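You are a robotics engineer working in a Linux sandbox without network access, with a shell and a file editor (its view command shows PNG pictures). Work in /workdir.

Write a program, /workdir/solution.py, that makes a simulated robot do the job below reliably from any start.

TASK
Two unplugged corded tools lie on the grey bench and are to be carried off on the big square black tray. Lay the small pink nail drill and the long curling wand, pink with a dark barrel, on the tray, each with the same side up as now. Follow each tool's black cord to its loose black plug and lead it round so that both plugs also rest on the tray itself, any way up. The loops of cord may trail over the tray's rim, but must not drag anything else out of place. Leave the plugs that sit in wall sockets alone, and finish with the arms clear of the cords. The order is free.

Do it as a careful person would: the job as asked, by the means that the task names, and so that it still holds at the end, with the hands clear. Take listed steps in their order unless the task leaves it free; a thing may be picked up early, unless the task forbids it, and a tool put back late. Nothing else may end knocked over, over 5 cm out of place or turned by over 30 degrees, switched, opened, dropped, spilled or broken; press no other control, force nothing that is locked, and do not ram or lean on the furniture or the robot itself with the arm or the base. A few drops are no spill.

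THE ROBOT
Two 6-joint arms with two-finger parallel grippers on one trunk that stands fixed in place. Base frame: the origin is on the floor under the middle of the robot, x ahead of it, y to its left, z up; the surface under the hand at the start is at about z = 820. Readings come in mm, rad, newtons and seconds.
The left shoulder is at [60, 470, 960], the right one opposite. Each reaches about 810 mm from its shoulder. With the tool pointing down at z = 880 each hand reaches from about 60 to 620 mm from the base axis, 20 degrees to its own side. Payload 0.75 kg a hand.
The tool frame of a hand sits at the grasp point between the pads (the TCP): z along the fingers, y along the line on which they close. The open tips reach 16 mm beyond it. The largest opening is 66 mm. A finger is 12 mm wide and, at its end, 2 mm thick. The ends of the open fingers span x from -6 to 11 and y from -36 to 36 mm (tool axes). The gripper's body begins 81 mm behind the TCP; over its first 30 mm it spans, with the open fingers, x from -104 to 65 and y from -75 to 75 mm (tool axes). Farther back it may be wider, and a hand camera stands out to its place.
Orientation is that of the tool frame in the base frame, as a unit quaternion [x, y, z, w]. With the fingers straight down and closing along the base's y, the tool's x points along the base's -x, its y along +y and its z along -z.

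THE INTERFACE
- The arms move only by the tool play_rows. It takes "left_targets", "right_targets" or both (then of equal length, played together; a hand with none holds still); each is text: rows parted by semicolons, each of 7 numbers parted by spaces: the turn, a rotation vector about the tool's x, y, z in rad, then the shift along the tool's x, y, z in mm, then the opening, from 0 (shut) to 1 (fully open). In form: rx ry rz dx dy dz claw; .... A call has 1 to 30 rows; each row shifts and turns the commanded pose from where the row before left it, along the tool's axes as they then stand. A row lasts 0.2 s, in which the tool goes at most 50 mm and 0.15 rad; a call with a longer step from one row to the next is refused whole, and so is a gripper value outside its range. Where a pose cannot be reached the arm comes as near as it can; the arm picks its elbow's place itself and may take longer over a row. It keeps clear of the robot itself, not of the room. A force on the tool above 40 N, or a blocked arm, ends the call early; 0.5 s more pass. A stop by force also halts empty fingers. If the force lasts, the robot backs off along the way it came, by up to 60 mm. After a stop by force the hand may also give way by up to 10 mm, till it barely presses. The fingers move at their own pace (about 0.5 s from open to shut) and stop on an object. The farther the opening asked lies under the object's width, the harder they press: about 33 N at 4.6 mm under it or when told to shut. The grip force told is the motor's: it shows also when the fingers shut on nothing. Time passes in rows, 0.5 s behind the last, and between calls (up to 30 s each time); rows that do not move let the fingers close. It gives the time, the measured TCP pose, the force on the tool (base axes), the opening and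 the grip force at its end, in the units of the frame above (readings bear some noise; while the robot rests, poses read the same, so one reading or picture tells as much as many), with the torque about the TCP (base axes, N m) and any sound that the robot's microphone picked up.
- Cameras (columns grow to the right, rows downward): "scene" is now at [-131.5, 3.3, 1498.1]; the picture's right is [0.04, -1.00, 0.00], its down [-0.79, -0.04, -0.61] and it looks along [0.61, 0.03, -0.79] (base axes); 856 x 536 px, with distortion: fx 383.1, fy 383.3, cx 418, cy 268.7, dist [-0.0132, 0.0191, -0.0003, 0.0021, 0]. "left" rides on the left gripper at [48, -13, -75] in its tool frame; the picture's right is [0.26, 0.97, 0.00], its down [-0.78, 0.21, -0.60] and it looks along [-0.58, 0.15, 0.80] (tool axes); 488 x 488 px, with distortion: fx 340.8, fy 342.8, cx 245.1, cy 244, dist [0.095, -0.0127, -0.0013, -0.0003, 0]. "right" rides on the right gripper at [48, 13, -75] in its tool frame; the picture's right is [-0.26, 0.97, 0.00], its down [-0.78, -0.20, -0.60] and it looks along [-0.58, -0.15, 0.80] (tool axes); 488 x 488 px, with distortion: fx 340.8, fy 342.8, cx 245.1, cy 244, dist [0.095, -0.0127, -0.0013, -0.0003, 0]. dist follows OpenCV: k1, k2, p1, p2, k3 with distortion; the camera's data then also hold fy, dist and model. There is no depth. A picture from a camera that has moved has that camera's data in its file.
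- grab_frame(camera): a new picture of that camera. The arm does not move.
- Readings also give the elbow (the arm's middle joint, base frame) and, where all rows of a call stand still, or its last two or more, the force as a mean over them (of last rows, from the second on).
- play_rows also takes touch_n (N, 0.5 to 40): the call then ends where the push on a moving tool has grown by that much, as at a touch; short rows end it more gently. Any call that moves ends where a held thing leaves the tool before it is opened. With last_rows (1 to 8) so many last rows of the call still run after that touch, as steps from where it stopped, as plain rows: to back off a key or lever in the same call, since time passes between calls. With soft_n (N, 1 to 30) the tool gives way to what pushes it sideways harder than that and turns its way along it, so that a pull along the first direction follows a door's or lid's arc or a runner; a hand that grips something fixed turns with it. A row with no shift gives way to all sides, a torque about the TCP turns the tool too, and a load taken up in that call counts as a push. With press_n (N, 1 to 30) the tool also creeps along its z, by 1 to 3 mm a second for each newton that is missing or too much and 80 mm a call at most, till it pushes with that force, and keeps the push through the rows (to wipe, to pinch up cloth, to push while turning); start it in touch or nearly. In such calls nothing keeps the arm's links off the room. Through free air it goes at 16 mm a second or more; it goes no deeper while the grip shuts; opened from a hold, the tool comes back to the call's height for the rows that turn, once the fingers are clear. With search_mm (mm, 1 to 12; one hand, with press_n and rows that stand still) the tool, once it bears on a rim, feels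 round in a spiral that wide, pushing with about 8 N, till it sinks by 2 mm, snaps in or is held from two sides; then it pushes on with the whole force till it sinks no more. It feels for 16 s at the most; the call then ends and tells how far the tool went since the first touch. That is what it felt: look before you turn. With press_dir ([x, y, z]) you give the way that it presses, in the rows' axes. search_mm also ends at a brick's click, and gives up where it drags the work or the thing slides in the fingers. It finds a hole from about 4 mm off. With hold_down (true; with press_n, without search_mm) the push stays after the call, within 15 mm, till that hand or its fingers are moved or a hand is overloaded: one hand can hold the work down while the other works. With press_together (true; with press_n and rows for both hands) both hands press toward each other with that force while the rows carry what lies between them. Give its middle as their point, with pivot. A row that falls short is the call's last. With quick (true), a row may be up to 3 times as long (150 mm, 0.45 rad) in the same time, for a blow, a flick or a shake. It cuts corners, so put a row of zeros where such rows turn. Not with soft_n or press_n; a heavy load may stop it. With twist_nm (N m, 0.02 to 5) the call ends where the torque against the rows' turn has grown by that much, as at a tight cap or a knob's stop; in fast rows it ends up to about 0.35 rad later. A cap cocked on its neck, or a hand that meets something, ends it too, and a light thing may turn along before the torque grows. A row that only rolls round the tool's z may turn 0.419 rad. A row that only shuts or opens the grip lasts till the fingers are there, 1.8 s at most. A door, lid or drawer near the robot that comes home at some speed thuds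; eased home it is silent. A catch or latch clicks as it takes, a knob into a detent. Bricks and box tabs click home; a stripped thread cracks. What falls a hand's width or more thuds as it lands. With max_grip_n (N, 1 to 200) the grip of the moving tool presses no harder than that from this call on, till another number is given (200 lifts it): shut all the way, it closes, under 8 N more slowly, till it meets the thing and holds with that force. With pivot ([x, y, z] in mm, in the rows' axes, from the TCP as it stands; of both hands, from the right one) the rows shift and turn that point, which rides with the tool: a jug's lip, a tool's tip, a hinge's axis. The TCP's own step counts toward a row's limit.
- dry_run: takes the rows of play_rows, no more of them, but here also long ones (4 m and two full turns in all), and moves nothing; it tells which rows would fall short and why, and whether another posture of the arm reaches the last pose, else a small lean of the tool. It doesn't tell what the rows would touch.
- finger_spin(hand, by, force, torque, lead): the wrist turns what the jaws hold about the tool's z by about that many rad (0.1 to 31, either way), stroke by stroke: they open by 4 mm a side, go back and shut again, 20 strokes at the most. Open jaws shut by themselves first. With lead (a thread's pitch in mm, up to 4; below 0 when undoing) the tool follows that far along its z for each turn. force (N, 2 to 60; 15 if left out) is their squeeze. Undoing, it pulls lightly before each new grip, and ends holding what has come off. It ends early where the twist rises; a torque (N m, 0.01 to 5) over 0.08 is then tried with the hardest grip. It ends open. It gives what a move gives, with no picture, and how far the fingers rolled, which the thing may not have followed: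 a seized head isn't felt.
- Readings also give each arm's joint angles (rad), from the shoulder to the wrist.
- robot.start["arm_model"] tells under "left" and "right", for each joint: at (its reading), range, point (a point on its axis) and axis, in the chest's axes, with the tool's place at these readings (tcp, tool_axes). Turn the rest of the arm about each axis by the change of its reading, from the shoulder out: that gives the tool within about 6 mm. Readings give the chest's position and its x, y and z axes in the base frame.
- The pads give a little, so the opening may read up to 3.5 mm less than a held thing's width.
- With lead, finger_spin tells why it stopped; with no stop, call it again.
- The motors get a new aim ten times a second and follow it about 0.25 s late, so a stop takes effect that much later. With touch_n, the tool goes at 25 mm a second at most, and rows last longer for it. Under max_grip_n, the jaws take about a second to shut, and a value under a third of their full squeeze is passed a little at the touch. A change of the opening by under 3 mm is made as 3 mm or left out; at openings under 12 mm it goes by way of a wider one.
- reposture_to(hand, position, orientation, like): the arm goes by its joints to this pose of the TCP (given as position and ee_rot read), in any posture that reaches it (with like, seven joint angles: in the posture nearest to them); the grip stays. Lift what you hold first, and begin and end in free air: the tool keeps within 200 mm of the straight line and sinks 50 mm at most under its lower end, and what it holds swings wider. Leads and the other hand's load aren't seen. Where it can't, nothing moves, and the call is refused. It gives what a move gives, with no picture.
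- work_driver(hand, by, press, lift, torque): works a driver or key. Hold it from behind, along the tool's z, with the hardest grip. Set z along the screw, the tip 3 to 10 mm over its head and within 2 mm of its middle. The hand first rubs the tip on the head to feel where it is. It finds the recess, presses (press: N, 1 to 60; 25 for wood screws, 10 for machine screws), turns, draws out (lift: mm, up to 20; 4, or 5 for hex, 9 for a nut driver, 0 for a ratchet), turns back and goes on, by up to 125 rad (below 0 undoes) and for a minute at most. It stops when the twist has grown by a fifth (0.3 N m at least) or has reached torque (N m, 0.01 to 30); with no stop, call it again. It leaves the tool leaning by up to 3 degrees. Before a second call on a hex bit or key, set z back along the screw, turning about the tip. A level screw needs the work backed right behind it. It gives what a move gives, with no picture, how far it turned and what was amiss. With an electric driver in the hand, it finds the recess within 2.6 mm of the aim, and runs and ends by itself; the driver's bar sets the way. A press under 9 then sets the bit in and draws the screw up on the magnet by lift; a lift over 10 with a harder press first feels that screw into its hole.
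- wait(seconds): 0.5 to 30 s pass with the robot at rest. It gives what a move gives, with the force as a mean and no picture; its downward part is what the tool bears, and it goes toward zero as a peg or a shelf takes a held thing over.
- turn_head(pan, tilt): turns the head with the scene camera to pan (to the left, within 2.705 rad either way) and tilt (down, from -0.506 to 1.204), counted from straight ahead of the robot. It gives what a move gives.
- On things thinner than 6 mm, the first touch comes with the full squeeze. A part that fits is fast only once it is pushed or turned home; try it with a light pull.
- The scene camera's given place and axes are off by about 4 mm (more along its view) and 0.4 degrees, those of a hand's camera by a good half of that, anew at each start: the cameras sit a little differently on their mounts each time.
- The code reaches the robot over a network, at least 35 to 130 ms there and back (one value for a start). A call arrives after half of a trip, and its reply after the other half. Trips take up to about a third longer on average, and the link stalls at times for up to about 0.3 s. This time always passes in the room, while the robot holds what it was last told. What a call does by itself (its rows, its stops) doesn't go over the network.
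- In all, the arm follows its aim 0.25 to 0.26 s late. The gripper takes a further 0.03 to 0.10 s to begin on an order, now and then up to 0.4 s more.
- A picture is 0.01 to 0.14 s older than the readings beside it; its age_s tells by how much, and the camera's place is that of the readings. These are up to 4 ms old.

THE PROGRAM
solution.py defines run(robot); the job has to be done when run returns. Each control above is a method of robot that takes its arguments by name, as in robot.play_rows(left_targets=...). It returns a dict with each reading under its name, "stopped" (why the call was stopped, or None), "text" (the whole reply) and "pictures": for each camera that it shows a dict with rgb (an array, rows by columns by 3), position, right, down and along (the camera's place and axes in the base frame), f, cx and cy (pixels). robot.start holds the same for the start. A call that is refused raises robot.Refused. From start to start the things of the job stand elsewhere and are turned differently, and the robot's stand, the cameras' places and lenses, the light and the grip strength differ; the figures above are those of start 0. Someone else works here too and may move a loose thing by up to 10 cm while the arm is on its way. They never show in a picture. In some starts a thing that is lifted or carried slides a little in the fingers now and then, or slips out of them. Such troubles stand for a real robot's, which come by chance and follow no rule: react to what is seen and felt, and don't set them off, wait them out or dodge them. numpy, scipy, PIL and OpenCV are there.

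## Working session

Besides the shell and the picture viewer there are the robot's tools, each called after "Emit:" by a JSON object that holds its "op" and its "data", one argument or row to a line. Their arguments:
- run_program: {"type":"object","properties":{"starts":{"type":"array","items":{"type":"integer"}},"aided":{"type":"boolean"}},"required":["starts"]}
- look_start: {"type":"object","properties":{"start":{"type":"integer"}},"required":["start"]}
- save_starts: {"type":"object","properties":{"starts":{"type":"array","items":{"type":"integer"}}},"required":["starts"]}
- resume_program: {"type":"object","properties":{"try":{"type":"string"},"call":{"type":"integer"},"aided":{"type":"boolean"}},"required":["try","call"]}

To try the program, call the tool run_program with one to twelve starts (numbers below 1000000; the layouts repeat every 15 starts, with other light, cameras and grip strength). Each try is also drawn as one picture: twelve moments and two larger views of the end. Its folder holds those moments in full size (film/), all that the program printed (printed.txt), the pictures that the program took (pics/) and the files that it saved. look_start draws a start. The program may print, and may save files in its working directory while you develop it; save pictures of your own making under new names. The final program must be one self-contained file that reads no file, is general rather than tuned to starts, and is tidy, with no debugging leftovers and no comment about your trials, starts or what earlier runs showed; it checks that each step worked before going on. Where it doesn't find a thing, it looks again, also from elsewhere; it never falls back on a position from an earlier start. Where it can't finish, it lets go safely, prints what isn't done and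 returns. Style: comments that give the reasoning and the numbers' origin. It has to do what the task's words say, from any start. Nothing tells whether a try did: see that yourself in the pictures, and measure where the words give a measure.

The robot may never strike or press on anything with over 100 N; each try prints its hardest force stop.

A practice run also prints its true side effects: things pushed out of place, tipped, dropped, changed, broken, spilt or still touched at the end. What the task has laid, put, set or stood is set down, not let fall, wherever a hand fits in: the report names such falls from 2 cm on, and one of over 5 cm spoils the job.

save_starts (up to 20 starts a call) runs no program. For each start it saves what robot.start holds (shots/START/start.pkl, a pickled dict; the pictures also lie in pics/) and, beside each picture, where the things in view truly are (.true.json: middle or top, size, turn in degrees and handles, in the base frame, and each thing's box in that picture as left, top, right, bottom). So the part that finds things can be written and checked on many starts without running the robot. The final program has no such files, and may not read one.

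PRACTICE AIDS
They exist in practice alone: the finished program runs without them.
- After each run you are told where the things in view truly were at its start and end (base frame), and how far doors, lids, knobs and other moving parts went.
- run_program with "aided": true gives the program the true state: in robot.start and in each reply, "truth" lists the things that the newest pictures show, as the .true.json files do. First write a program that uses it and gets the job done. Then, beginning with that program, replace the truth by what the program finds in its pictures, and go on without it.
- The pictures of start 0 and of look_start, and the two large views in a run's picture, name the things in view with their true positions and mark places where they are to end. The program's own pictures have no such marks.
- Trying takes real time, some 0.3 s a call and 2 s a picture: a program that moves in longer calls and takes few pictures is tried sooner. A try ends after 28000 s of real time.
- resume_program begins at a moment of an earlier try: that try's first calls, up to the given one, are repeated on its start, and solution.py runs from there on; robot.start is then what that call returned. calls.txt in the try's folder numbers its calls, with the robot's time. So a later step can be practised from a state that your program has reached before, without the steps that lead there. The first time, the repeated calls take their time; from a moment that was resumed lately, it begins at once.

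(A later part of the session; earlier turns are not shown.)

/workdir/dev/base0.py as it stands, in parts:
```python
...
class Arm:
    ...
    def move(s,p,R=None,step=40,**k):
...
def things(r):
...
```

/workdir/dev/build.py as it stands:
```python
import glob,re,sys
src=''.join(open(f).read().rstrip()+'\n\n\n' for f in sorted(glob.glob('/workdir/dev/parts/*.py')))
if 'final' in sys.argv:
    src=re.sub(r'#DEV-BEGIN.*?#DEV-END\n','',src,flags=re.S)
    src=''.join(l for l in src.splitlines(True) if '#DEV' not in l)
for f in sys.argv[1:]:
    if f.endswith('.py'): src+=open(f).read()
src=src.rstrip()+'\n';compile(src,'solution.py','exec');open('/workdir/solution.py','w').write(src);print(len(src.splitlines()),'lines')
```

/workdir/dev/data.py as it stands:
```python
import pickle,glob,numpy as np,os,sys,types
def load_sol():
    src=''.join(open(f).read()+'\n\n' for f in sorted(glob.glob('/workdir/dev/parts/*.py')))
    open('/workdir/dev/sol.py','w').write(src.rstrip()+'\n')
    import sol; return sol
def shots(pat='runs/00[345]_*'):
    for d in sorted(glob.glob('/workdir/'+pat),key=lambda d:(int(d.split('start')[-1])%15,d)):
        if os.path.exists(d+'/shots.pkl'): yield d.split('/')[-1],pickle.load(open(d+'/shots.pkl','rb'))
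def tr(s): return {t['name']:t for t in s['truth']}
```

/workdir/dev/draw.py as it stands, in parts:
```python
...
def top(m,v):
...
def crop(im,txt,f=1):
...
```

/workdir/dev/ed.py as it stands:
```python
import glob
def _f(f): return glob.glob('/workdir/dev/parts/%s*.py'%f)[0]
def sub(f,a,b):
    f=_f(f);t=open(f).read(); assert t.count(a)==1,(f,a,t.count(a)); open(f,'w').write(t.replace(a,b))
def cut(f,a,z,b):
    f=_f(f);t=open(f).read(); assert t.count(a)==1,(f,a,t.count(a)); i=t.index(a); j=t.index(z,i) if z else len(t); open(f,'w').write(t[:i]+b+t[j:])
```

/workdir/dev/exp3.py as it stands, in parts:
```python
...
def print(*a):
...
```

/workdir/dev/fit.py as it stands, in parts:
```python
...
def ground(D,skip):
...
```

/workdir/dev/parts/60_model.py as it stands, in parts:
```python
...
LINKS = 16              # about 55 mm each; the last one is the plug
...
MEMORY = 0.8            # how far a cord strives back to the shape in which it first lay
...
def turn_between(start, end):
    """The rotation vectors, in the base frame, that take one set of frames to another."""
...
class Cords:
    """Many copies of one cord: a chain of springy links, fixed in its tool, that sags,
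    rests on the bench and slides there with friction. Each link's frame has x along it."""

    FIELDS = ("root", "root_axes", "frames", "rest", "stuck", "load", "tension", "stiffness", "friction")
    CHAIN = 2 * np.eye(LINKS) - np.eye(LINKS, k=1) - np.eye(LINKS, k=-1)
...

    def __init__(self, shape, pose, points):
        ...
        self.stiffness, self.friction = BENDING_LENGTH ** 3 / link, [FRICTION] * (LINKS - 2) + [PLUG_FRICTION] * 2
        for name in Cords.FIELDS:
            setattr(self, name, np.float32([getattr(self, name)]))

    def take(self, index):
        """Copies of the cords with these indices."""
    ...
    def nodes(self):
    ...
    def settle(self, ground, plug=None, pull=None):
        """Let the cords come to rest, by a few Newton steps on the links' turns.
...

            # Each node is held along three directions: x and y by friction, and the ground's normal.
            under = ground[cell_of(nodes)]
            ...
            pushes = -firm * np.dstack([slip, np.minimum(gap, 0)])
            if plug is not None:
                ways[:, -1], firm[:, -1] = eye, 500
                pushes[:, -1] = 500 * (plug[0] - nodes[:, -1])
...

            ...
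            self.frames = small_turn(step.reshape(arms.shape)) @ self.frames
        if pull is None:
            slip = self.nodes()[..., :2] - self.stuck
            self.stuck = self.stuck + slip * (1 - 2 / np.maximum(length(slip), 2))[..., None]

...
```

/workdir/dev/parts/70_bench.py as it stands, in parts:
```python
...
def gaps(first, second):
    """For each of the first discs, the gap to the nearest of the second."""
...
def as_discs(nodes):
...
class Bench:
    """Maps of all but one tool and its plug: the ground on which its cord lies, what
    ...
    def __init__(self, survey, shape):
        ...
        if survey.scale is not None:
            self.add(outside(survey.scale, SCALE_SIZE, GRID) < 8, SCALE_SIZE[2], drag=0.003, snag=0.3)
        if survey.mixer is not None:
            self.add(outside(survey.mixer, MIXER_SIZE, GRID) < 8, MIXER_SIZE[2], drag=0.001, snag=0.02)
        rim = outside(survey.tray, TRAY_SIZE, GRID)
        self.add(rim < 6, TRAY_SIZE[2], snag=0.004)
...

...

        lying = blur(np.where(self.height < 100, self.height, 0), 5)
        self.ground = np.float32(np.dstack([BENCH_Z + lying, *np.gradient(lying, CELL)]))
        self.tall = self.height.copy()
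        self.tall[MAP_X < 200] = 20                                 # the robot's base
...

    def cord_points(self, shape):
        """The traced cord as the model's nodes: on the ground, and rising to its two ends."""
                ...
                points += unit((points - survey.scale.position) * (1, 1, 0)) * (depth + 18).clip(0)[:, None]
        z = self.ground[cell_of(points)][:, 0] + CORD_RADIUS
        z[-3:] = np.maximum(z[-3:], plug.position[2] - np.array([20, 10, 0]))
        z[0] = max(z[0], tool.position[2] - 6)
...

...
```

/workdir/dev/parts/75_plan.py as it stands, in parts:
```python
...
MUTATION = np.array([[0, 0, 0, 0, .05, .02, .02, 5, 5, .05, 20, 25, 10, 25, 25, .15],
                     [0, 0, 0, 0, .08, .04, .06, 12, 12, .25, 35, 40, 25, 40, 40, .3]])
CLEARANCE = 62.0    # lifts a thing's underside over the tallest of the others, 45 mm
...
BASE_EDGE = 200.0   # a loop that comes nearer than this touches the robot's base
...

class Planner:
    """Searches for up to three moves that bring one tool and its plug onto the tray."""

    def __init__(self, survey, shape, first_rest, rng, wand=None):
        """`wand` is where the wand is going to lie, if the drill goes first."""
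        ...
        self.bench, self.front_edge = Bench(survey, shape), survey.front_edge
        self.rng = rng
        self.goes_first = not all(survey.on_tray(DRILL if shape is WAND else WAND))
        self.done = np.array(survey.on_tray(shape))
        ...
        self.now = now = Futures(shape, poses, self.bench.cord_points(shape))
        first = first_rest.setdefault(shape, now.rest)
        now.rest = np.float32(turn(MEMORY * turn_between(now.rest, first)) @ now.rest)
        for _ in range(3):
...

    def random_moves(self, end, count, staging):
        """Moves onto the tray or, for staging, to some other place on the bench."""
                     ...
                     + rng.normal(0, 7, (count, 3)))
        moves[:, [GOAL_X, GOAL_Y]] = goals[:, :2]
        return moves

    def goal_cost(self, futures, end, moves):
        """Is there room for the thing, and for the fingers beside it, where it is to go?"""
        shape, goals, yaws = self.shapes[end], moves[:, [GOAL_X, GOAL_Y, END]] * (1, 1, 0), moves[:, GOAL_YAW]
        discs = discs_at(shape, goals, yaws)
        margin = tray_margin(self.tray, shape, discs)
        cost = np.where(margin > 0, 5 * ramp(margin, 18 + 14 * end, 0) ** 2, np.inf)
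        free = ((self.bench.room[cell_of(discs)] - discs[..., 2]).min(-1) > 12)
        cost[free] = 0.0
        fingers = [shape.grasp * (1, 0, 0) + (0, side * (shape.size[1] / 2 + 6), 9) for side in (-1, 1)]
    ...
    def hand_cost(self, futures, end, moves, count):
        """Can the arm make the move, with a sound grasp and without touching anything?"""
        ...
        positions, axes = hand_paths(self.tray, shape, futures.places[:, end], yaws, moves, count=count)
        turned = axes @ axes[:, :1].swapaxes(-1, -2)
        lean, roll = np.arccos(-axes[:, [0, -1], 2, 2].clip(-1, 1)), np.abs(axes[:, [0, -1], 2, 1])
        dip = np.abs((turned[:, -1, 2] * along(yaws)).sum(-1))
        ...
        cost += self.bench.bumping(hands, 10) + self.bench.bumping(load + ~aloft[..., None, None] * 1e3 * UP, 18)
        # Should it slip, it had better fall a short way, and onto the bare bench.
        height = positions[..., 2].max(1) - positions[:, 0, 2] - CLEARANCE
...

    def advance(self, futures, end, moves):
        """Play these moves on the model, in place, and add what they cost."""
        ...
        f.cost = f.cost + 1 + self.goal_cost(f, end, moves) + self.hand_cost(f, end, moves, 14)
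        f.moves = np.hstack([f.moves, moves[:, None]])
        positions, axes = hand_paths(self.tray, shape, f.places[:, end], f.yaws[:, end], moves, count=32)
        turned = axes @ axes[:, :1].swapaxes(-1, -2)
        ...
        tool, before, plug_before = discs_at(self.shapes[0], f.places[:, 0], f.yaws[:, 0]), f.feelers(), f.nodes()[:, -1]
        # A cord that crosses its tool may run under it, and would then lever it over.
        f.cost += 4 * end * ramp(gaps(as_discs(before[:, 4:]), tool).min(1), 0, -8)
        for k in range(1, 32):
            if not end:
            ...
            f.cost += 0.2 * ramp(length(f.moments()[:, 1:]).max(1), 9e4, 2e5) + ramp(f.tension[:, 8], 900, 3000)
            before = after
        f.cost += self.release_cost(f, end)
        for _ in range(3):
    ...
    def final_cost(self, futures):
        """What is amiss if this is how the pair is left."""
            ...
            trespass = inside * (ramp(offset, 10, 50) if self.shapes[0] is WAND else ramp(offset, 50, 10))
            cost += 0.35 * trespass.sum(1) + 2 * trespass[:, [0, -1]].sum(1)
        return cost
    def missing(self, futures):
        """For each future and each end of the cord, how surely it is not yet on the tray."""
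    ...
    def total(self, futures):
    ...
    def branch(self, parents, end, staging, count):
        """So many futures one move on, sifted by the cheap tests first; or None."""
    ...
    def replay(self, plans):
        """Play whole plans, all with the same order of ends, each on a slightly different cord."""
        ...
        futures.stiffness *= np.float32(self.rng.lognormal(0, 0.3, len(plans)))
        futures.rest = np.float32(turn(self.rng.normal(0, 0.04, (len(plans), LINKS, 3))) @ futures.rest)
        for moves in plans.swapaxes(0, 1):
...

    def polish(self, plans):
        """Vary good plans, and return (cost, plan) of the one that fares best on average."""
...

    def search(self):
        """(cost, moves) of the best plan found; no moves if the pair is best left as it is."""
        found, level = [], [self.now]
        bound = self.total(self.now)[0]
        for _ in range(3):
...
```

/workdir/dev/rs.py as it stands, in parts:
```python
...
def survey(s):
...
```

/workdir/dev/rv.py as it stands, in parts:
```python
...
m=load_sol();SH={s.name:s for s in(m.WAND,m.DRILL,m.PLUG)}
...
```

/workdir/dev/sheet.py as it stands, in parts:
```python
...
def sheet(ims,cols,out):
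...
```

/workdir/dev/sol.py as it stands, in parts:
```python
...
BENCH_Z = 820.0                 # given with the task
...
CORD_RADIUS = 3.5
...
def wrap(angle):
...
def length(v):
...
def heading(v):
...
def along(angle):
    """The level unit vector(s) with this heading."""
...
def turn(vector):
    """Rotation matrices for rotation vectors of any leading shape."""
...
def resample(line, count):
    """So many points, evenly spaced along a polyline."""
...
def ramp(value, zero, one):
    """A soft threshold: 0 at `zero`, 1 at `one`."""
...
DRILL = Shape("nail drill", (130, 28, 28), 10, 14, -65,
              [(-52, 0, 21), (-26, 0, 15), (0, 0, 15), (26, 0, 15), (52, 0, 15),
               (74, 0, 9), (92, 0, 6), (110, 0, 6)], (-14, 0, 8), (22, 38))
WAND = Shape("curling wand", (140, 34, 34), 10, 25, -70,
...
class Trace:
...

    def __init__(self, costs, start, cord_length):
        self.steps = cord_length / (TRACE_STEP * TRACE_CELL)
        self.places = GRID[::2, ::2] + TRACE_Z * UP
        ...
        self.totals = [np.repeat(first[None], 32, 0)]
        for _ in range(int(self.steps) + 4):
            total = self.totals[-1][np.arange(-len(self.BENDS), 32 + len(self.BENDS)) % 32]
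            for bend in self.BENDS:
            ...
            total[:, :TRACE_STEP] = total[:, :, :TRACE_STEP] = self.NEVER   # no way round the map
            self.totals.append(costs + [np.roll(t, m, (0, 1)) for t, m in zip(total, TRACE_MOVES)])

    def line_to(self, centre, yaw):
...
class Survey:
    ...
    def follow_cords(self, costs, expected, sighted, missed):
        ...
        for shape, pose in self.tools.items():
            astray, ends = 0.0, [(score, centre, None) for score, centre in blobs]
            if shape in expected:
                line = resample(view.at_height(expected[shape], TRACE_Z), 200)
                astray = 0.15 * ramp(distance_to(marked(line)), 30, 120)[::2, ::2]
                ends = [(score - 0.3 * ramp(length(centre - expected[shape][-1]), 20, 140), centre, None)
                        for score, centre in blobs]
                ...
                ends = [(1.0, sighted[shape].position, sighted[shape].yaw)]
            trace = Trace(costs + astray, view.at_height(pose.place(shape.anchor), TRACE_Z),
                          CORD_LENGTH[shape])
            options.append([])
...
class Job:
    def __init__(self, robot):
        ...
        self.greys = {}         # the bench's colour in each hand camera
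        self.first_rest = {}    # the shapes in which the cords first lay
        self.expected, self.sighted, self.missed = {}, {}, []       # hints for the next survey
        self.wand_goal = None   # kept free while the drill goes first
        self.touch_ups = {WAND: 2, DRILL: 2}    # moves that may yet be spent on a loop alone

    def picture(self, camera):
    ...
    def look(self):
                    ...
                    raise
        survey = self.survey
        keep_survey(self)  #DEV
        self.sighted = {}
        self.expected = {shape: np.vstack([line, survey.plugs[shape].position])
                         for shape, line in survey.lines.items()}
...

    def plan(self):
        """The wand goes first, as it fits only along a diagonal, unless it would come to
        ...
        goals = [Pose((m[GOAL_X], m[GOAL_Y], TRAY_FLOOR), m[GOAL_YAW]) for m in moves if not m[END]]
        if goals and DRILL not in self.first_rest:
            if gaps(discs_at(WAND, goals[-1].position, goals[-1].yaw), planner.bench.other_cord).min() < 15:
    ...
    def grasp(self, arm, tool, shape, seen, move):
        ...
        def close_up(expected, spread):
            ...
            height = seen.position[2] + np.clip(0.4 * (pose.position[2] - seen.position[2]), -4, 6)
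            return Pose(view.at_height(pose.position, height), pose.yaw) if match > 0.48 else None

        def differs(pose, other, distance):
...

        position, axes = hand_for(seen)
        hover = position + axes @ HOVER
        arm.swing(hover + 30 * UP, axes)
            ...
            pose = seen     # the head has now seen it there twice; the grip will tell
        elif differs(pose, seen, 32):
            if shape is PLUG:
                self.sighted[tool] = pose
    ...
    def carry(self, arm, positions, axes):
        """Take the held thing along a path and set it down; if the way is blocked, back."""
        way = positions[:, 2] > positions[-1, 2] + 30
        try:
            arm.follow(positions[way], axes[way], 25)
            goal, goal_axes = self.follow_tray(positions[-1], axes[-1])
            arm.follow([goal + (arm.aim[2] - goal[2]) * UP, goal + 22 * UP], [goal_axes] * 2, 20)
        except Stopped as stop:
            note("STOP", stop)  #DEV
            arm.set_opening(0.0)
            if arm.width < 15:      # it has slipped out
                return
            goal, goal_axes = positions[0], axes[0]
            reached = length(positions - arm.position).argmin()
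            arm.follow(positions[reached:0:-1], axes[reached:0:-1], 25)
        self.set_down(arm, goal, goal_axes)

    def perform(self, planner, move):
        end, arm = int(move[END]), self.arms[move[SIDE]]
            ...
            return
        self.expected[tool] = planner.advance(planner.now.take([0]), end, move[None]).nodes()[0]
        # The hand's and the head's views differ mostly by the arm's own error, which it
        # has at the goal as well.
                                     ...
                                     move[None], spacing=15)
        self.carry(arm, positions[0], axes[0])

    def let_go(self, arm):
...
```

```bash
cd /workdir/dev && cat > e1.py <<'E'
from ed import *
sub('75','''        moves[:, [GOAL_X, GOAL_Y]] = goals[:, :2]
        return moves
''','''        moves[:, [GOAL_X, GOAL_Y]] = goals[:, :2]
        # Some go high above a point of the cord first, which lifts it off what it lies round.
        over = rng.random(count) < 0.1 + 0.25 * end
        via = self.now.nodes()[0, rng.integers(LINKS, size=count)] - (self.now.places[0, end] + goals) / 2
        via += np.c_[rng.normal(0, 40, (count, 2)), rng.uniform(120, 280 + 200 * end, count)]
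        moves[np.ix_(over, [VIA_X, VIA_Y, VIA_Z])] = via[over]
        return moves
''')
cut('75','''        # Should it slip''','''    def advance''','''        # Should it slip, it had better fall onto the bare bench.
        cost += 3 * ramp(positions[..., 0] - self.front_edge, 70, 0).mean(1)
        cost += 30 * self.bench.drag[cell_of(positions)].mean(1)
        return cost

''')
sub('75','''        turned = axes @ axes[:, :1].swapaxes(-1, -2)
        point, frame''','''        f.cost += ((0.002 if end else 0.008) * (positions[..., 2].max(1) - positions[:, 0, 2] - CLEARANCE)
                   + 0.0005 * length(np.diff(positions, axis=1)).sum(1))      # low and short is safest
        turned = axes @ axes[:, :1].swapaxes(-1, -2)
        point, frame''')
sub('75','''        futures.rest = np.float32(turn(self''','''        futures.friction *= np.float32(self.rng.lognormal(0, 0.3, futures.friction.shape))
        futures.rest = np.float32(turn(self''')
cut('75','''    def polish''','','''    def judge(self, plans):
        """(cost, plan) of the plan that fares best on average."""
        costs = self.total(self.replay(np.repeat(plans, 8, 0))).clip(0, 60).reshape(-1, 8).mean(1)
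        return costs.min(), plans[costs.argmin()]

    def breed(self, plans):
        """Mix and vary good plans once. Returns the mean cost of the best ones, and these."""
        rng, ends = self.rng, plans[0, :, END].astype(int)
        varied, mates = plans[rng.integers(len(plans), size=(2, 64))]
        alike = ((varied == mates)[..., :PITCH].all(-1)
                 & (np.abs(varied - mates)[..., GOAL_YAW] < 0.7) & (rng.random(varied.shape[:2]) < 0.5))
        varied[alike] = (varied[alike] + mates[alike]) / 2
        varied += (rng.normal(size=varied.shape) * MUTATION[ends] * rng.lognormal(0, 0.5, (64, len(ends), 1))
                   * (rng.random(varied.shape) < 0.35))
        varied[..., LIFT:DESCENT + 1] = np.maximum(varied[..., LIFT:DESCENT + 1], CLEARANCE)
        plans = np.vstack([plans, varied])
        costs = self.total(self.replay(plans))
        best = np.argsort(costs)[:10]
        return costs[best[:3]].mean(), plans[best]

    def explore(self):
        """A beam search. For each promising order of ends: (cost, the best plans)."""
        found, level, bound = [], [self.now], np.inf
        for _ in range(3):
            children = []
            for parents in level:
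                order = parents.moves[0, :, END].tolist()
                lacking = self.missing(parents).min(0) > 0.9
                for end, staging in ((0, False), (1, False), (0, True), (1, True)):
                    left = lacking[1 - end] + int(staging)
                    if (len(order) + 1 + left > 3 or parents.cost.min() + 1.4 * (1 + left) > bound
                            or staging and (end in order or not lacking[end])):
                        continue
                    futures = self.branch(parents, end, staging, 130 if lacking[end] and not staging else 70)
                    if futures is None:
                        continue
                    if not left:
                        totals = self.total(futures)
                        found.append((totals.min(), futures.moves[np.argsort(totals)[:10]]))
                        bound = min(bound, totals.min())
                    promise = futures.cost + 0.3 * self.final_cost(futures) + 2 * self.missing(futures).sum(1)
                    children.append(futures.take(np.argsort(promise)[:12]))
            level = sorted(children, key=lambda f: (self.missing(f).min(0) > 0.9).sum())
        return found

    def search(self, earlier=()):
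        """(cost, moves) of the best plan found. `earlier` is what is left of the last plan.
        The riskier the best plan so far, the longer the search goes on."""
        best = (self.total(self.now)[0] if self.done.all() else 60.0, [])
        good_enough = 1.5 + 2.5 * (~self.done).sum()
        for attempt in range(3):
            herds = sorted(self.explore(), key=lambda herd: herd[0])[:3]
            if len(earlier) and not attempt:
                herds.append((0.0, earlier[None]))
            for size in (4, 3, 2, 2, 1, 1, 1, 1):
                herds = sorted((self.breed(plans) for _, plans in herds[:size]), key=lambda herd: herd[0])
                herds = [herd for herd in herds if herd[0] < 1.25 * herds[0][0]]
            best = min([best] + [self.judge(plans) for _, plans in herds], key=lambda entry: entry[0])
            note("  attempt", best[0], [(round(float(c), 1), p[0, :, END].astype(int).tolist()) for c, p in herds])  #DEV
            if best[0] < good_enough + 1.5 * attempt:
                break
        return best
''')
E
python e1.py && python build.py && cat > t5.py <<'E'
from rs import *
import time,draw
from why import why
from sheet import sheet
from multiprocessing import Pool
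def job(a):
    d,s=a;sv=m.Survey(s['pic']);im=draw.top(m,sv.view);txt=d[9:];wand=None
    for sh in(m.WAND,m.DRILL)[:int(os.environ.get('N',2))]:
        m.LOG.clear();t=time.time();Pl=m.Planner(sv,sh,{},np.random.default_rng(0),wand);c,plan=Pl.search()
        txt+='\n  %.1f %s %s %.0fs'%(c,' '.join('%s%s%d'%('TP'[int(v[0])],'RL'[int(v[1]>0)],max(v[10:13])) for v in plan),''.join(l[9:] for l in m.LOG),time.time()-t)
        if os.environ.get('WHY'): txt+='\n     '+why(m,Pl,plan,.45)
        f=draw.plan(m,sv,Pl,plan,im)
        wand=m.Pose(f.places[0,0],f.yaws[0,0])
    print(txt,flush=True);return draw.crop(im,d[9:],.75)
J=[(d,S[0]) for d,S in shots('runs/00[45]_*') if len(sys.argv)<2 or d[9:] in sys.argv[1:]]
sheet(Pool(2).map(job,J,1),4,'../view/a.png')
E
time N=1 WHY=1 python t5.py 0 1 3 14
```

```text
1730 lines
0
  5.5 TR65 PR70  5.46 [(5.3, [0, 1])] 19s
     5.1 miss [0. 0.] 0 adva:bench.rubbing(before, after)=0.6
1
  6.4 TR66 PR80  6.43 [(4.9, [0, 1])] 25s
     5.7 miss [0. 0.] 0 hand:strain(moves[:, SIDE, None], posit=0.5; 0 adva:bench.rubbing(before, after)=1.1; 1 rest:rest=0.5
14
  14.6 TR216 PR115  14.68 [(14.1, [1, 0])] 14.68 [(13.2, [1, 0])] 14.62 [(11.9, [0, 1])] 85s
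     14.3 miss [0. 0.] 0 hand:((roll / limits[0]) ** 2).sum(1) *=0.9; 0 adva:((0.002 if end else 0.008) * (posi=1.5; 0 adva:bench.rubbing(before, after)=5.0; 0 rele:(futures.energy() / 5e4) ** 2=0.6; 1 adva:bench.rubbing(before, after)=2.9
3
  14.1 PR205 TR63  15.12 [(12.9, [1, 0])] 15.12 [(13.3, [1, 0])] 14.11 [(12.9, [1, 0])] 112s
     14.4 miss [0. 0.] 0 adva:((0.002 if end else 0.008) * (posi=0.6; 0 adva:bench.rubbing(before, after)=6.5; 0 rest:rest=1.0; 1 hand:strain(moves[:, SIDE, None], posit=0.8; 1 adva:bench.rubbing(before, after)=2.2
real	2m22.882s
user	4m3.870s
sys	0m15.925s
```

View /workdir/view/a.png

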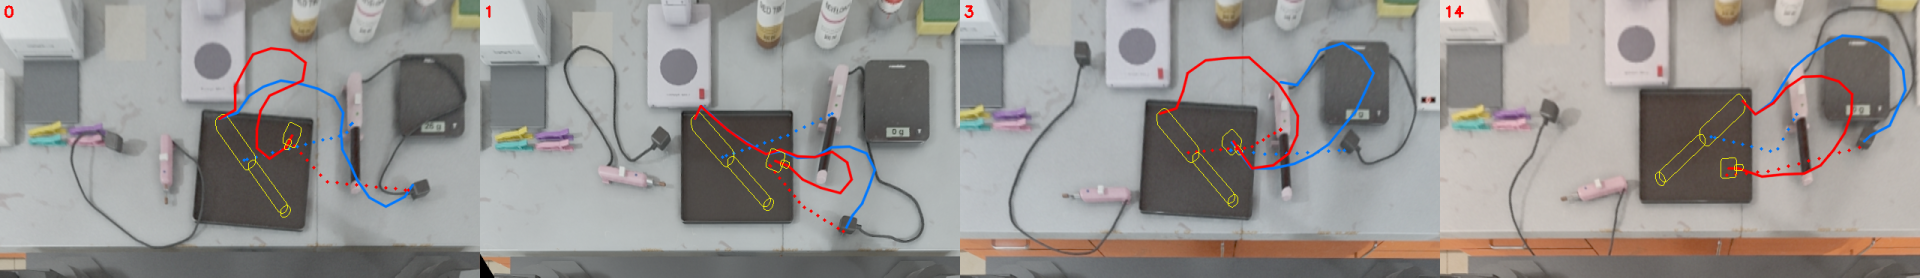

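```bash
cd /workdir/dev && cat draw.py sheet.py pics.py
```

```text
import cv2,numpy as np
def px(m,P): return np.stack([(m.MAP_Y[-1]-P[...,1])/2,(m.MAP_X[-1]-P[...,0])/2],-1).round().astype(np.int32)
def top(m,v):
    im=np.dstack([v.from_above(v.lens['rgb'][...,k],m.TRACE_Z) for k in range(3)])[::-1,::-1]
    return (255*(im/255)**.6).astype('u1').copy()
def dots(m,v,im,P,col,r=2):
    for p in px(m,v.at_height(P,m.TRACE_Z)): cv2.circle(im,tuple(map(int,p)),r,col,-1)
def line(m,v,im,P,col,t=1): cv2.polylines(im,[px(m,v.at_height(P,m.TRACE_Z))],False,col,t,cv2.LINE_AA)
def hull(m,v,im,P,col): cv2.polylines(im,[cv2.convexHull(px(m,v.at_height(P,m.TRACE_Z)))],True,col,1)
def survey(m,sv):
    v=sv.view;im=top(m,v)
    for sh,col in((m.DRILL,(255,0,0)),(m.WAND,(0,200,0))):
        dots(m,v,im,sv.lines[sh],col)
        for P in m.parts_of(m.PLUG,sv.plugs[sh])+m.parts_of(sh,sv.tools[sh]): hull(m,v,im,P,col)
    return im
def crop(im,txt,f=1):
    im=im[30:400,60:700].copy();cv2.putText(im,txt,(5,22),0,.65,(255,0,0),2)
    return cv2.resize(im,None,fx=f,fy=f,interpolation=cv2.INTER_AREA)
def plan(m,sv,P,plan,im):
    f=P.now.take([0]);v=sv.view
    for k,mv in enumerate(plan):
        e=int(mv[0]);col=(255,0,0) if k==len(plan)-1 else (0,120,255) if k==0 else (0,200,0)
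        p,_=m.hand_paths(sv.tray,P.shapes[e],f.places[:,e],f.yaws[:,e],mv[None],count=20);dots(m,v,im,p[0]*(1,1,0)+(0,0,828),col,2)
        P.advance(f,e,mv[None]);line(m,v,im,np.vstack([f.root,f.nodes()[0]]),col,2)
        for Q in m.parts_of(P.shapes[e],m.Pose(f.places[0,e],f.yaws[0,e])): hull(m,v,im,Q,(255,255,0))
    return f
import pickle,cv2,numpy as np,sys
def sheet(ims,cols,out):
    h=max(i.shape[0] for i in ims);w=max(i.shape[1] for i in ims)
    ims=[np.pad(i,((0,h-i.shape[0]),(0,w-i.shape[1]),(0,0))) for i in ims]
    while len(ims)%cols: ims.append(ims[0]*0)
    cv2.imwrite(out,np.vstack([np.hstack(ims[i:i+cols]) for i in range(0,len(ims),cols)])[:,:,::-1])
if __name__=='__main__':
    S=pickle.load(open(sys.argv[1],'rb'))
    for side in('left','right'):
        sheet([s['pic']['rgb'] for s in S if s['cam']==side],4,f'view/{side}.png')
    sheet([cv2.resize(s['pic']['rgb'],None,fx=2,fy=2,interpolation=cv2.INTER_CUBIC) for s in S if s['cam']=='scene'][:1],1,'view/scene.png')
# pics.py run idx... : pictures of a run with the close-up fits drawn in
from data import *
import cv2
from sheet import sheet
from rv import m,SH,P
def pic(s,txt,h=330):
    im=(255*(s['pic']['rgb']/255)**.7).astype('u1');v=m.View(s['pic'],np.zeros((1,3)),np.ones(3,'f4'))
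    if s['tag']=='close':
        for Q in m.parts_of(SH[s['shape']],P(s['pose'])): cv2.polylines(im,[cv2.convexHull(v.project(Q).round().astype('i4'))],True,(0,255,0),1)
        txt+=' %.2f'%s['match']
    if s['cam']=='scene': im=im[30:450,220:640]
    im=cv2.resize(im,(h,h),interpolation=cv2.INTER_AREA);cv2.putText(im,txt,(4,16),0,.55,(255,0,0),2);return im
if __name__=='__main__':
    ims=[]
    for a in sys.argv[1:]:
        if '_' in a: S=pickle.load(open('/workdir/runs/%s/shots.pkl'%a,'rb'));d=a[9:]
        else: ims.append(pic(S[int(a)],d+' #'+a))
    sheet(ims,min(5,len(ims)),'../view/b.png')
```

```bash
cd /workdir/dev && cat > t12.py <<'E'
from rs import *
import draw
from why import why
from sheet import sheet
from multiprocessing import Pool
def job(a):
    d,s=a;sv=m.Survey(s['pic']);Pl=m.Planner(sv,m.WAND,{},np.random.default_rng(0));ims=[];txt=''
    for end in(1,0):
        mv=Pl.random_moves(end,60000,False);mv=mv[mv[:,m.VIA_Z]>200];mv[:,m.DESCENT]=62+np.random.rand(len(mv))*(mv[:,m.VIA_Z]-62)
        f=Pl.now.take(np.zeros(len(mv),int));c=Pl.goal_cost(f,end,mv)+Pl.hand_cost(f,end,mv,2);mv=mv[c<5]
        f=Pl.now.take(np.zeros(len(mv),int));c=Pl.hand_cost(f,end,mv,14);txt+='%s feasible %.2f\n'%(d,(c<8).mean());mv=mv[c<8][:900]
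        acc=[0];rb=m.Bench.rubbing
        def rub(b,a): r=rb(Pl.bench,b,a);acc[0]=acc[0]+r;return r
        Pl.bench.rubbing=rub;f=Pl.advance(Pl.now.take(np.zeros(len(mv),int)),end,mv);r=acc[0].copy();del Pl.bench.rubbing
        for i in np.argsort(r)[:2]:
            txt+='  rub %.1f cost %.1f %s\n   %s\n'%(r[i],f.cost[i],mv[i,10:].round(),why(m,Pl,mv[i][None],.5)[18:]);im=draw.top(m,sv.view);draw.plan(m,sv,Pl,mv[i][None],im);ims.append(draw.crop(im,d[9:],.75))
    print(txt);return ims
J=[(d,S[0]) for d,S in shots('runs/00[45]_*') if d[9:] in sys.argv[1:]]
sheet(sum(Pool(2).map(job,J,1),[]),4,'../view/a.png')
E
python t12.py 3 14
```

```text
005_start14 feasible 0.59
  rub 1.7 cost 27.3 [ 177.  332.  325.   61. -269.    0.]
   0 adva:((0.002 if end else 0.008) * (posi=1.1; 0 adva:bench.rubbing(before, after)=1.5; 0 rele:3 * ramp(roll, 8e3, 3e4) ** 2=1.7; 0 rele:2 * ramp(length(moments[:, -1]), 2=1.4; 0 rele:(futures.energy() / 5e4) ** 2=19.9; 9 fina:0.35 * trespass.sum(1) + 2 * tresp=3.4
  rub 1.7 cost 18.6 [152. 354. 214. 197. -95.  -0.]
   0 adva:((0.002 if end else 0.008) * (posi=1.1; 0 adva:bench.rubbing(before, after)=1.3; 0 rele:2 * ramp(length(moments[:, -1]), 2=1.8; 0 rele:(futures.energy() / 5e4) ** 2=11.0; 0 rest:rest=1.0; 9 fina:0.35 * trespass.sum(1) + 2 * tresp=3.0
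005_start14 feasible 0.72
  rub 4.4 cost 9.1 [218. 216. 107.  -0.   0.   0.]
   0 hand:((roll / limits[0]) ** 2).sum(1) *=1.4; 0 adva:((0.002 if end else 0.008) * (posi=1.6; 0 adva:bench.rubbing(before, after)=4.4
  rub 4.6 cost 9.7 [215. 217.  63.  -0.   0.  -0.]
   0 hand:((roll / limits[0]) ** 2).sum(1) *=1.7; 0 adva:((0.002 if end else 0.008) * (posi=1.6; 0 adva:bench.rubbing(before, after)=4.6

005_start3 feasible 0.71
  rub 5.3 cost 19.1 [ 88. 493. 179. 114. -63.  -0.]
   34] 0 goal:np.where(margin > 0, 5 * ramp(marg=1.3; 0 hand:strain(moves[:, SIDE, None], posit=0.6; 0 adva:((0.002 if end else 0.008) * (posi=1.4; 0 adva:bench.rubbing(before, after)=4.0; 0 adva:0.02 * (low * length(after - befor=0.9; 0 rele:2 * ramp(length(moments[:, -1]), 2=1.8; 0 rele:(futures.energy() / 5e4) ** 2=5.4; 0 adva:bench.rubbing(before, f.feelers())=1.3; 0 rest:rest=1.0; 9 fina:0.35 * trespass.sum(1) + 2 * tresp=3.0
  rub 5.5 cost 10.9 [ 149.  314.  152.   10. -118.    1.]
   0 adva:((0.002 if end else 0.008) * (posi=0.9; 0 adva:bench.rubbing(before, after)=5.2; 0 adva:0.02 * (low * length(after - befor=0.7; 0 rele:2 * ramp(length(moments[:, -1]), 2=0.6; 0 rele:(futures.energy() / 5e4) ** 2=0.7; 0 rest:rest=1.0; 9 fina:0.35 * trespass.sum(1) + 2 * tresp=2.7
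005_start3 feasible 0.79
  rub 3.9 cost 22.5 [  62.  227.  140.  238. -199.    0.]
   0 hand:strain(moves[:, SIDE, None], posit=0.7; 0 hand:((roll / limits[0]) ** 2).sum(1) *=1.1; 0 adva:((0.002 if end else 0.008) * (posi=1.7; 0 adva:bench.rubbing(before, after)=3.9; 0 rele:(futures.energy() / 5e4) ** 2=12.8; 0 adva:ramp(length(f.nodes()[:, -1] - plu=1.0; 9 fina:4 * ramp(nearest, 75, 0) ** 2 + 3 =1.9
  rub 4.4 cost 22.8 [108. 217. 180.   8.  -1.  -0.]
   0 goal:np.where(margin > 0, 5 * ramp(marg=0.6; 0 hand:strain(moves[:, SIDE, None], posit=0.6; 0 adva:((0.002 if end else 0.008) * (posi=1.5; 0 adva:bench.rubbing(before, after)=4.4; 0 rele:(futures.energy() / 5e4) ** 2=13.4; 0 adva:ramp(length(f.nodes()[:, -1] - plu=1.0
```

View /workdir/view/a.png

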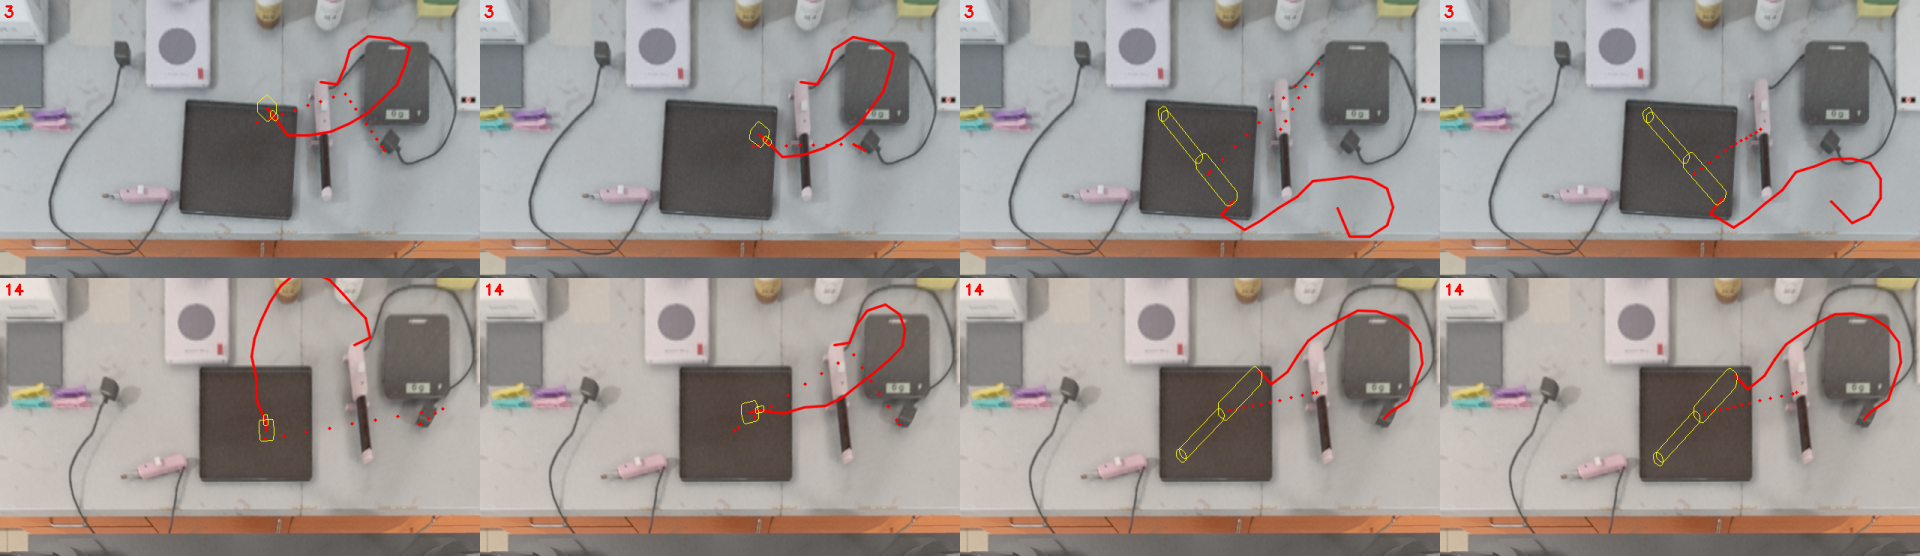

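```bash
cd /workdir/dev && cat > e1.py <<'E'
from ed import *
sub('60','''    rests on the bench and slides there with friction. Each link's frame has x along it."""''','''    slides on the bench with friction and is stopped by the sides of solid things. Each
    link's frame has x along it."""''')
sub('60','''"load", "tension", "stiffness", "friction")''','''"load", "tension", "stiffness", "friction",
              "beside", "shove")''')
sub('60','''        for name in Cords.FIELDS:''','''        self.beside = np.zeros(LINKS)   # which nodes are beside the nearest solid thing, not above it
        self.shove = 0.0                # the force on such things
        for name in Cords.FIELDS:''')
cut('60','''            # Each node is held along three''','''            if plug is not None:
                ways''','''            # Each node is held along three directions: away from the nearest solid thing, by
            # its side and by friction; along that side, by friction; and off the ground.
            floor, slope_x, slope_y, out_x, out_y, offset, top = np.moveaxis(ground[cell_of(nodes)], -1, 0)
            ways = np.stack([out_x, out_y, 0 * top, -out_y, out_x, 0 * top, -slope_x, -slope_y, 0 * top + 1],
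                            -1).reshape(count, LINKS, 3, 3)
            apart, underside = out_x * nodes[..., 0] + out_y * nodes[..., 1] + offset, nodes[..., 2] - self.radii
            self.beside = (underside < top - 4) & np.logical_or(self.beside, apart > 0)
            gap = underside - np.where((apart < 0) & ~self.beside, top, floor) - 1
            side = np.float32(120) * (self.beside & (apart < self.radii))
            slip = nodes[..., :2] - self.stuck
            firm = np.empty_like(nodes)
            firm[..., :2] = (self.friction * self.load / np.maximum(length(slip), 2)
                             if pull is None else pull)[..., None]
            firm[..., 2] = self.weights / (1 + np.maximum(gap, 0))
            pushes = -firm * np.dstack([(ways[..., :2, :2] @ slip[..., None])[..., 0], np.minimum(gap, 0)])
            firm[..., 0] += side
            pushes[..., 0] += side * (self.radii - apart)
''')
sub('60','''        if pull is None:
            slip''','''        self.shove = length(((pushes[..., 0].clip(0) * (side > 0))[..., None] * ways[:, :, 0])[:, :-1].sum(1))
        if pull is None:
            slip''')
sub('70','''SCALE_SIZE[2], drag=0.003, snag=0.3)''','''SCALE_SIZE[2], drag=0.002, snag=0.006)''')
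sub('70','''MIXER_SIZE[2], drag=0.001, snag=0.02)
''','''MIXER_SIZE[2], drag=0.001, snag=0.003)
        solid = distance_to(self.height * ~grown(coloured & ~standing, 14) == 0) > 8
        sides = self.sides_of(solid)
''')
cut('70','''        lying = blur(''','''        self.tall = self''','''        lying = blur(self.height * ~grown(solid, 14) * (self.height < 100), 5)
        self.ground = np.float32(np.dstack([BENCH_Z + lying, *np.gradient(lying, CELL), sides]))
''')
sub('70','''    def cord_points(''','''    def sides_of(self, solid):
        """For each cell, the nearest solid thing's side as a plane (normal, offset), and its top."""
        apart = blur(distance_to(solid) - distance_to(~solid), 2)
        normal = along(heading(np.dstack(np.gradient(apart))))
        nearest = ndimage.distance_transform_edt(~solid, return_distances=False, return_indices=True)
        return np.dstack([normal[..., :2], apart - (normal * GRID).sum(-1), BENCH_Z + self.height[tuple(nearest)]])

    def cord_points(''')
sub('70','''        z = self.ground[cell_of(points)][:, 0] + CORD_RADIUS
''','''        cells = cell_of(points)
        z = np.maximum(self.ground[cells][:, 0], BENCH_Z + self.height[cells] * (self.height[cells] < 100))
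        z += CORD_RADIUS
''')
sub('75','''            before = after
''','''            f.cost += 2 * ramp(f.shove, 400, 2400)      # 1 N is some 1400 mm of cord
            before = after
''')
sub('75','''        for _ in range(3):
            now.settle(''','''        now.beside = self.bench.height[cell_of(now.nodes())] > 100
        for _ in range(3):
            now.settle(''')
E
python e1.py && python build.py && cat > t13.py <<'E'
# what the model says about the moves that were really made
from rs import *
from why import why
for pat in sys.argv[1:]:
  for d,S in shots('runs/'+pat):
    fr={}
    for i,s in enumerate(S):
        if s['tag']=='survey' and 'move' in s:
            Pl=m.Planner(survey(s),SH[s['tool']],fr,np.random.default_rng(0));print(d,i,s['tool'][:4],'TP'[int(s['move'][0])],why(m,Pl,s['move'][None],.6))
E
python t13.py 008_start3; time N=1 WHY=1 python t5.py 3 14
```

```text
1754 lines
008_start3 0 curl T 27.8 miss [0. 1.] 0 hand:((roll / limits[0]) ** 2).sum(1) *=1.2; 0 adva:bench.rubbing(before, after)=0.8; 0 adva:2 * ramp(f.shove, 400, 2400)      =15.2; 0 rele:(futures.energy() / 5e4) ** 2=0.9
008_start3 6 curl P 12.9 miss [0. 0.] 0 adva:bench.rubbing(before, after)=0.7; 0 adva:2 * ramp(f.shove, 400, 2400)      =6.5; 0 rele:(futures.energy() / 5e4) ** 2=3.9
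008_start3 10 nail P 14.1 miss [1. 0.] 0 adva:((0.002 if end else 0.008) * (posi=0.8; 9 fina:4 * ramp(nearest, 75, 0) ** 2 + 3 =3.0
008_start3 14 nail T 10.4 miss [0. 0.] 0 rele:2 * ramp(yaw, 2e4, 1e5) ** 2=1.9; 0 rele:(futures.energy() / 5e4) ** 2=6.6
14
  7.9 TR193 PR182  7.86 [(7.5, [0, 1])] 7.86 [(8.0, [0, 1])] 57s
     7.7 miss [0. 0.] 0 hand:((roll / limits[0]) ** 2).sum(1) *=0.9; 0 adva:((0.002 if end else 0.008) * (posi=1.4; 0 adva:bench.rubbing(before, after)=1.0; 1 adva:((0.002 if end else 0.008) * (posi=0.6; 1 adva:bench.rubbing(before, after)=0.5
3
  6.9 PR272 TR74  6.88 [(6.9, [1, 0])] 6.88 [(7.1, [1, 0])] 60s
     6.8 miss [0. 0.] 0 adva:((0.002 if end else 0.008) * (posi=0.8; 0 adva:bench.rubbing(before, after)=0.5; 0 rest:rest=1.0; 1 hand:strain(moves[:, SIDE, None], posit=0.9
real	1m7.309s
user	2m0.037s
sys	0m7.840s
```

View /workdir/view/a.png

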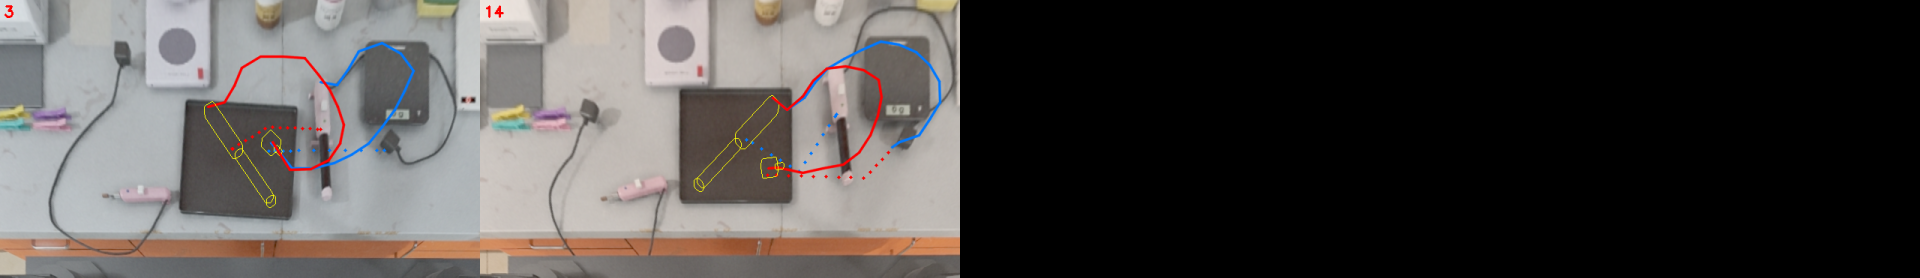

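```bash
cd /workdir/dev && cat > e1.py <<'E'
from ed import *
sub('75','''class Planner:
''','''class History:
    """What the robot remembers of one cord."""

    def __init__(self):
        self.first_rest = None  # the shape in which it first lay
        self.plan = ()          # what is left of the last plan
        self.last_end = None    # the end that was moved last
        self.detours = 0        # moves that ended off the tray
        self.touch_ups = 2      # moves that may yet be spent on its loop alone


class Planner:
''')
sub('75','shape, first_rest, rng, wand=None','shape, history, rng, wand=None')
sub('75','        self.rng = rng\n','        self.history, self.rng = history, rng\n')
sub('75','''        first = first_rest.setdefault(shape, now.rest)
        now.rest = np.float32(turn(MEMORY * turn_between(now.rest, first)) @ now.rest)''','''        if history.first_rest is None:
            history.first_rest = now.rest
        now.rest = np.float32(turn(MEMORY * turn_between(now.rest, history.first_rest)) @ now.rest)''')
sub('75','cost[free] = 0.0','cost[free] = 0.5 + 2 * self.history.detours')
sub('75','''        f.moves = np.hstack([f.moves, moves[:, None]])
''','''        last_end = f.moves[0, -1, END] if f.moves.size else self.history.last_end
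        f.moves = np.hstack([f.moves, moves[:, None]])
''')
cut('75','''        # A cord that crosses its tool may''','''        for k in range(1, 32)''','''        if end != last_end:     # where a cord crosses its tool, what was moved last lies on top
            f.cost += 4 * ramp(gaps(as_discs(before[:, 4:]), tool).min(1), 0, -8)
''')
sub('75','0.35 * trespass.sum(1) + 2 * trespass','0.5 * trespass.sum(1) + 2.5 * trespass')
cut('75','''    def search(self''','''        best = (self.total''','''    def search(self):
        """(cost, moves) of the best plan found; no moves if the pair is best left as it is.
        The riskier the best plan so far, the longer the search goes on."""
''')
sub('75','''            if len(earlier) and not attempt:
                herds.append((0.0, earlier[None]))''','''            if len(self.history.plan) and not attempt:
                herds.append((0.0, self.history.plan[None]))''')
sub('40','''    def __init__(self, costs, start, cord_length):
''','''    def __init__(self, costs, start, cord_length, expected=None):
        """`expected` is a line near which the cord should run, step for step."""
''')
sub('40','''        for _ in range(int(self.steps) + 4):
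''','''        for n in range(int(self.steps) + 4):
''')
sub('40','''            self.totals.append(costs + [np.roll(t, m, (0, 1)) for t, m in zip(total, TRACE_MOVES)])
''','''            total = costs + [np.roll(t, m, (0, 1)) for t, m in zip(total, TRACE_MOVES)]
            if expected is not None:
                near = resample(expected, int(self.steps) + 1)[min(n + 1, int(self.steps))]
                total += np.int16(25 * ramp(length(self.places - near), 35, 180))
            self.totals.append(total)
''')
sub('50','''astray, ends = 0.0, [''','''hint, ends = None, [''')
sub('50','''                line = resample(view.at_height(expected[shape], TRACE_Z), 200)
                astray = 0.15 * ramp(distance_to(marked(line)), 30, 120)[::2, ::2]
''','''                hint = view.at_height(expected[shape], TRACE_Z)
''')
sub('50','''Trace(costs + astray, view.at_height(pose.place(shape.anchor), TRACE_Z),
                          CORD_LENGTH[shape])''','''Trace(costs, view.at_height(pose.place(shape.anchor), TRACE_Z), CORD_LENGTH[shape], hint)''')
sub('90','''        self.first_rest = {}    # the shapes in which the cords first lay
''','''        self.histories = {WAND: History(), DRILL: History()}
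''')
sub('90','''        self.touch_ups = {WAND: 2, DRILL: 2}    # moves that may yet be spent on a loop alone
''','')
cut('90','''        survey = self.survey
        if all(survey.on_tray(shape))''','''    def plan(self)''','''        survey, history = self.survey, self.histories[shape]
        if all(survey.on_tray(shape)):
            if survey.lines[shape][:, 0].min() > BASE_EDGE or not history.touch_ups:
                return None, []
            history.touch_ups -= 1
        planner = Planner(survey, shape, history, self.rng, self.wand_goal)
        cost, history.plan = planner.search()  #DEV
        note("PLAN", shape.name, cost, *["\\n      %s" % m for m in history.plan])  #DEV
        return planner, history.plan  #DEV
        history.plan = planner.search()[1]
        return planner, history.plan

''')
sub('90','if goals and DRILL not in self.first_rest:','if goals and self.histories[DRILL].first_rest is None:')
sub('90','''        self.sighted = {}
        self.expected = {shape''','''        self.confirmed, self.sighted = set(self.sighted), {}
        self.expected = {shape''')
sub('90','''        self.wand_goal = None   # kept''','''        self.confirmed = set()  # the tools whose plugs the survey has from a hand camera
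        self.wand_goal = None   # kept''')
sub('90','''            return Pose(view.at_height(pose.position, height), pose.yaw) if match > 0.48 else None
''','''            yaw = expected.yaw + wrap(2 * (pose.yaw - expected.yaw)) / 2 if confirmed else pose.yaw
            return Pose(view.at_height(pose.position, height), yaw) if match > 0.48 else None
''')
sub('90','''        position, axes = hand_for(seen)
''','''        confirmed = shape is PLUG and tool in self.confirmed
        position, axes = hand_for(seen)
''')
sub('90','''        elif differs(pose, seen, 32):
''','''        elif confirmed and length(pose.position - seen.position) < 32:
            # A tumbled plug looks different from each side; the closing fingers square it up.
            pose = Pose(pose.position, seen.yaw + np.clip(pose.yaw - seen.yaw, -0.3, 0.3))
        elif differs(pose, seen, 32):
''')
sub('90','''        """Take the held thing along a path and set it down; if the way is blocked, back."""
        way =''','''        """Take the held thing along a path and set it down; if the way is blocked, back
        where it was. Returns whether it has got to the path's end."""
        arrived = False
        way =''')
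sub('90','''[goal_axes] * 2, 20)
''','''[goal_axes] * 2, 20)
            arrived = True
''')
sub('90','''slipped out
                return
''','''slipped out
                return False
''')
sub('90','''        self.set_down(arm, goal, goal_axes)
''','''        self.set_down(arm, goal, goal_axes)
        return arrived
''')
sub('90','''        self.expected[tool] = planner.advance(planner.now.take([0]), end, move[None]).nodes()[0]
''','''        future = planner.advance(planner.now.take([0]), end, move[None])
''')
sub('90','''        self.carry(arm, positions[0], axes[0])
''','''        if self.carry(arm, positions[0], axes[0]):
            self.expected[tool], history = np.vstack([future.root, future.nodes()[0]]), planner.history
            history.plan, history.last_end = history.plan[1:], end
            history.detours += outside(self.survey.tray, TRAY_SIZE, positions[0, -1]) > 0
''')
E
python e1.py && python build.py && sed -i 's/m.Planner(sv,sh,{}/m.Planner(sv,sh,m.History()/' t5.py && sed -i "s/fr={}/fr={k:m.History() for k in SH}/; s/SH\[s\['tool'\]\],fr,/SH[s['tool']],fr[s['tool']],/" t13.py && python t13.py 008_start1 | cut -c1-330
```

```text
1783 lines
008_start1 0 curl T 11.4 miss [0. 1.] 0 rele:(futures.energy() / 5e4) ** 2=0.6; 9 fina:4 * ramp(nearest, 75, 0) ** 2 + 3 =0.8
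008_start1 6 curl P 17.3 miss [0.   0.72] 0 rele:(futures.energy() / 5e4) ** 2=4.4; 0 rest:rest=1.5; 9 fina:4 * ramp(nearest, 75, 0) ** 2 + 3 =3.0
008_start1 10 curl P 9.2 miss [0.   0.09] 0 rele:(futures.energy() / 5e4) ** 2=4.2; 0 rest:rest=1.4; 9 fina:4 * ramp(nearest, 75, 0) ** 2 + 3 =1.0
008_start1 12 curl P 17.0 miss [0. 1.] 0 adva:((0.002 if end else 0.008) * (posi=0.6; 0 rele:(futures.energy() / 5e4) ** 2=4.4; 0 rest:rest=1.5
008_start1 14 curl P 9.4 miss [0. 0.] 0 rele:(futures.energy() / 5e4) ** 2=3.1; 0 rest:rest=1.5; 9 fina:4 * ramp(nearest, 75, 0) ** 2 + 3 =2.7
008_start1 18 curl T 11.5 miss [0. 1.] 9 fina:4 * ramp(nearest, 75, 0) ** 2 + 3 =0.9
008_start1 22 curl P 1.9 miss [0. 0.] 
008_start1 24 curl P 5.5 miss [0.   0.34] 0 rele:(futures.energy() / 5e4) ** 2=0.7
008_start1 28 nail T 16.5 miss [0. 1.] 0 goal:np.where(margin > 0, 5 * ramp(marg=1.2; 0 adva:bench.rubbing(before, after)=3.4; 0 rest:rest=1.5
008_start1 32 nail P 1.5 miss [0. 0.] 
```

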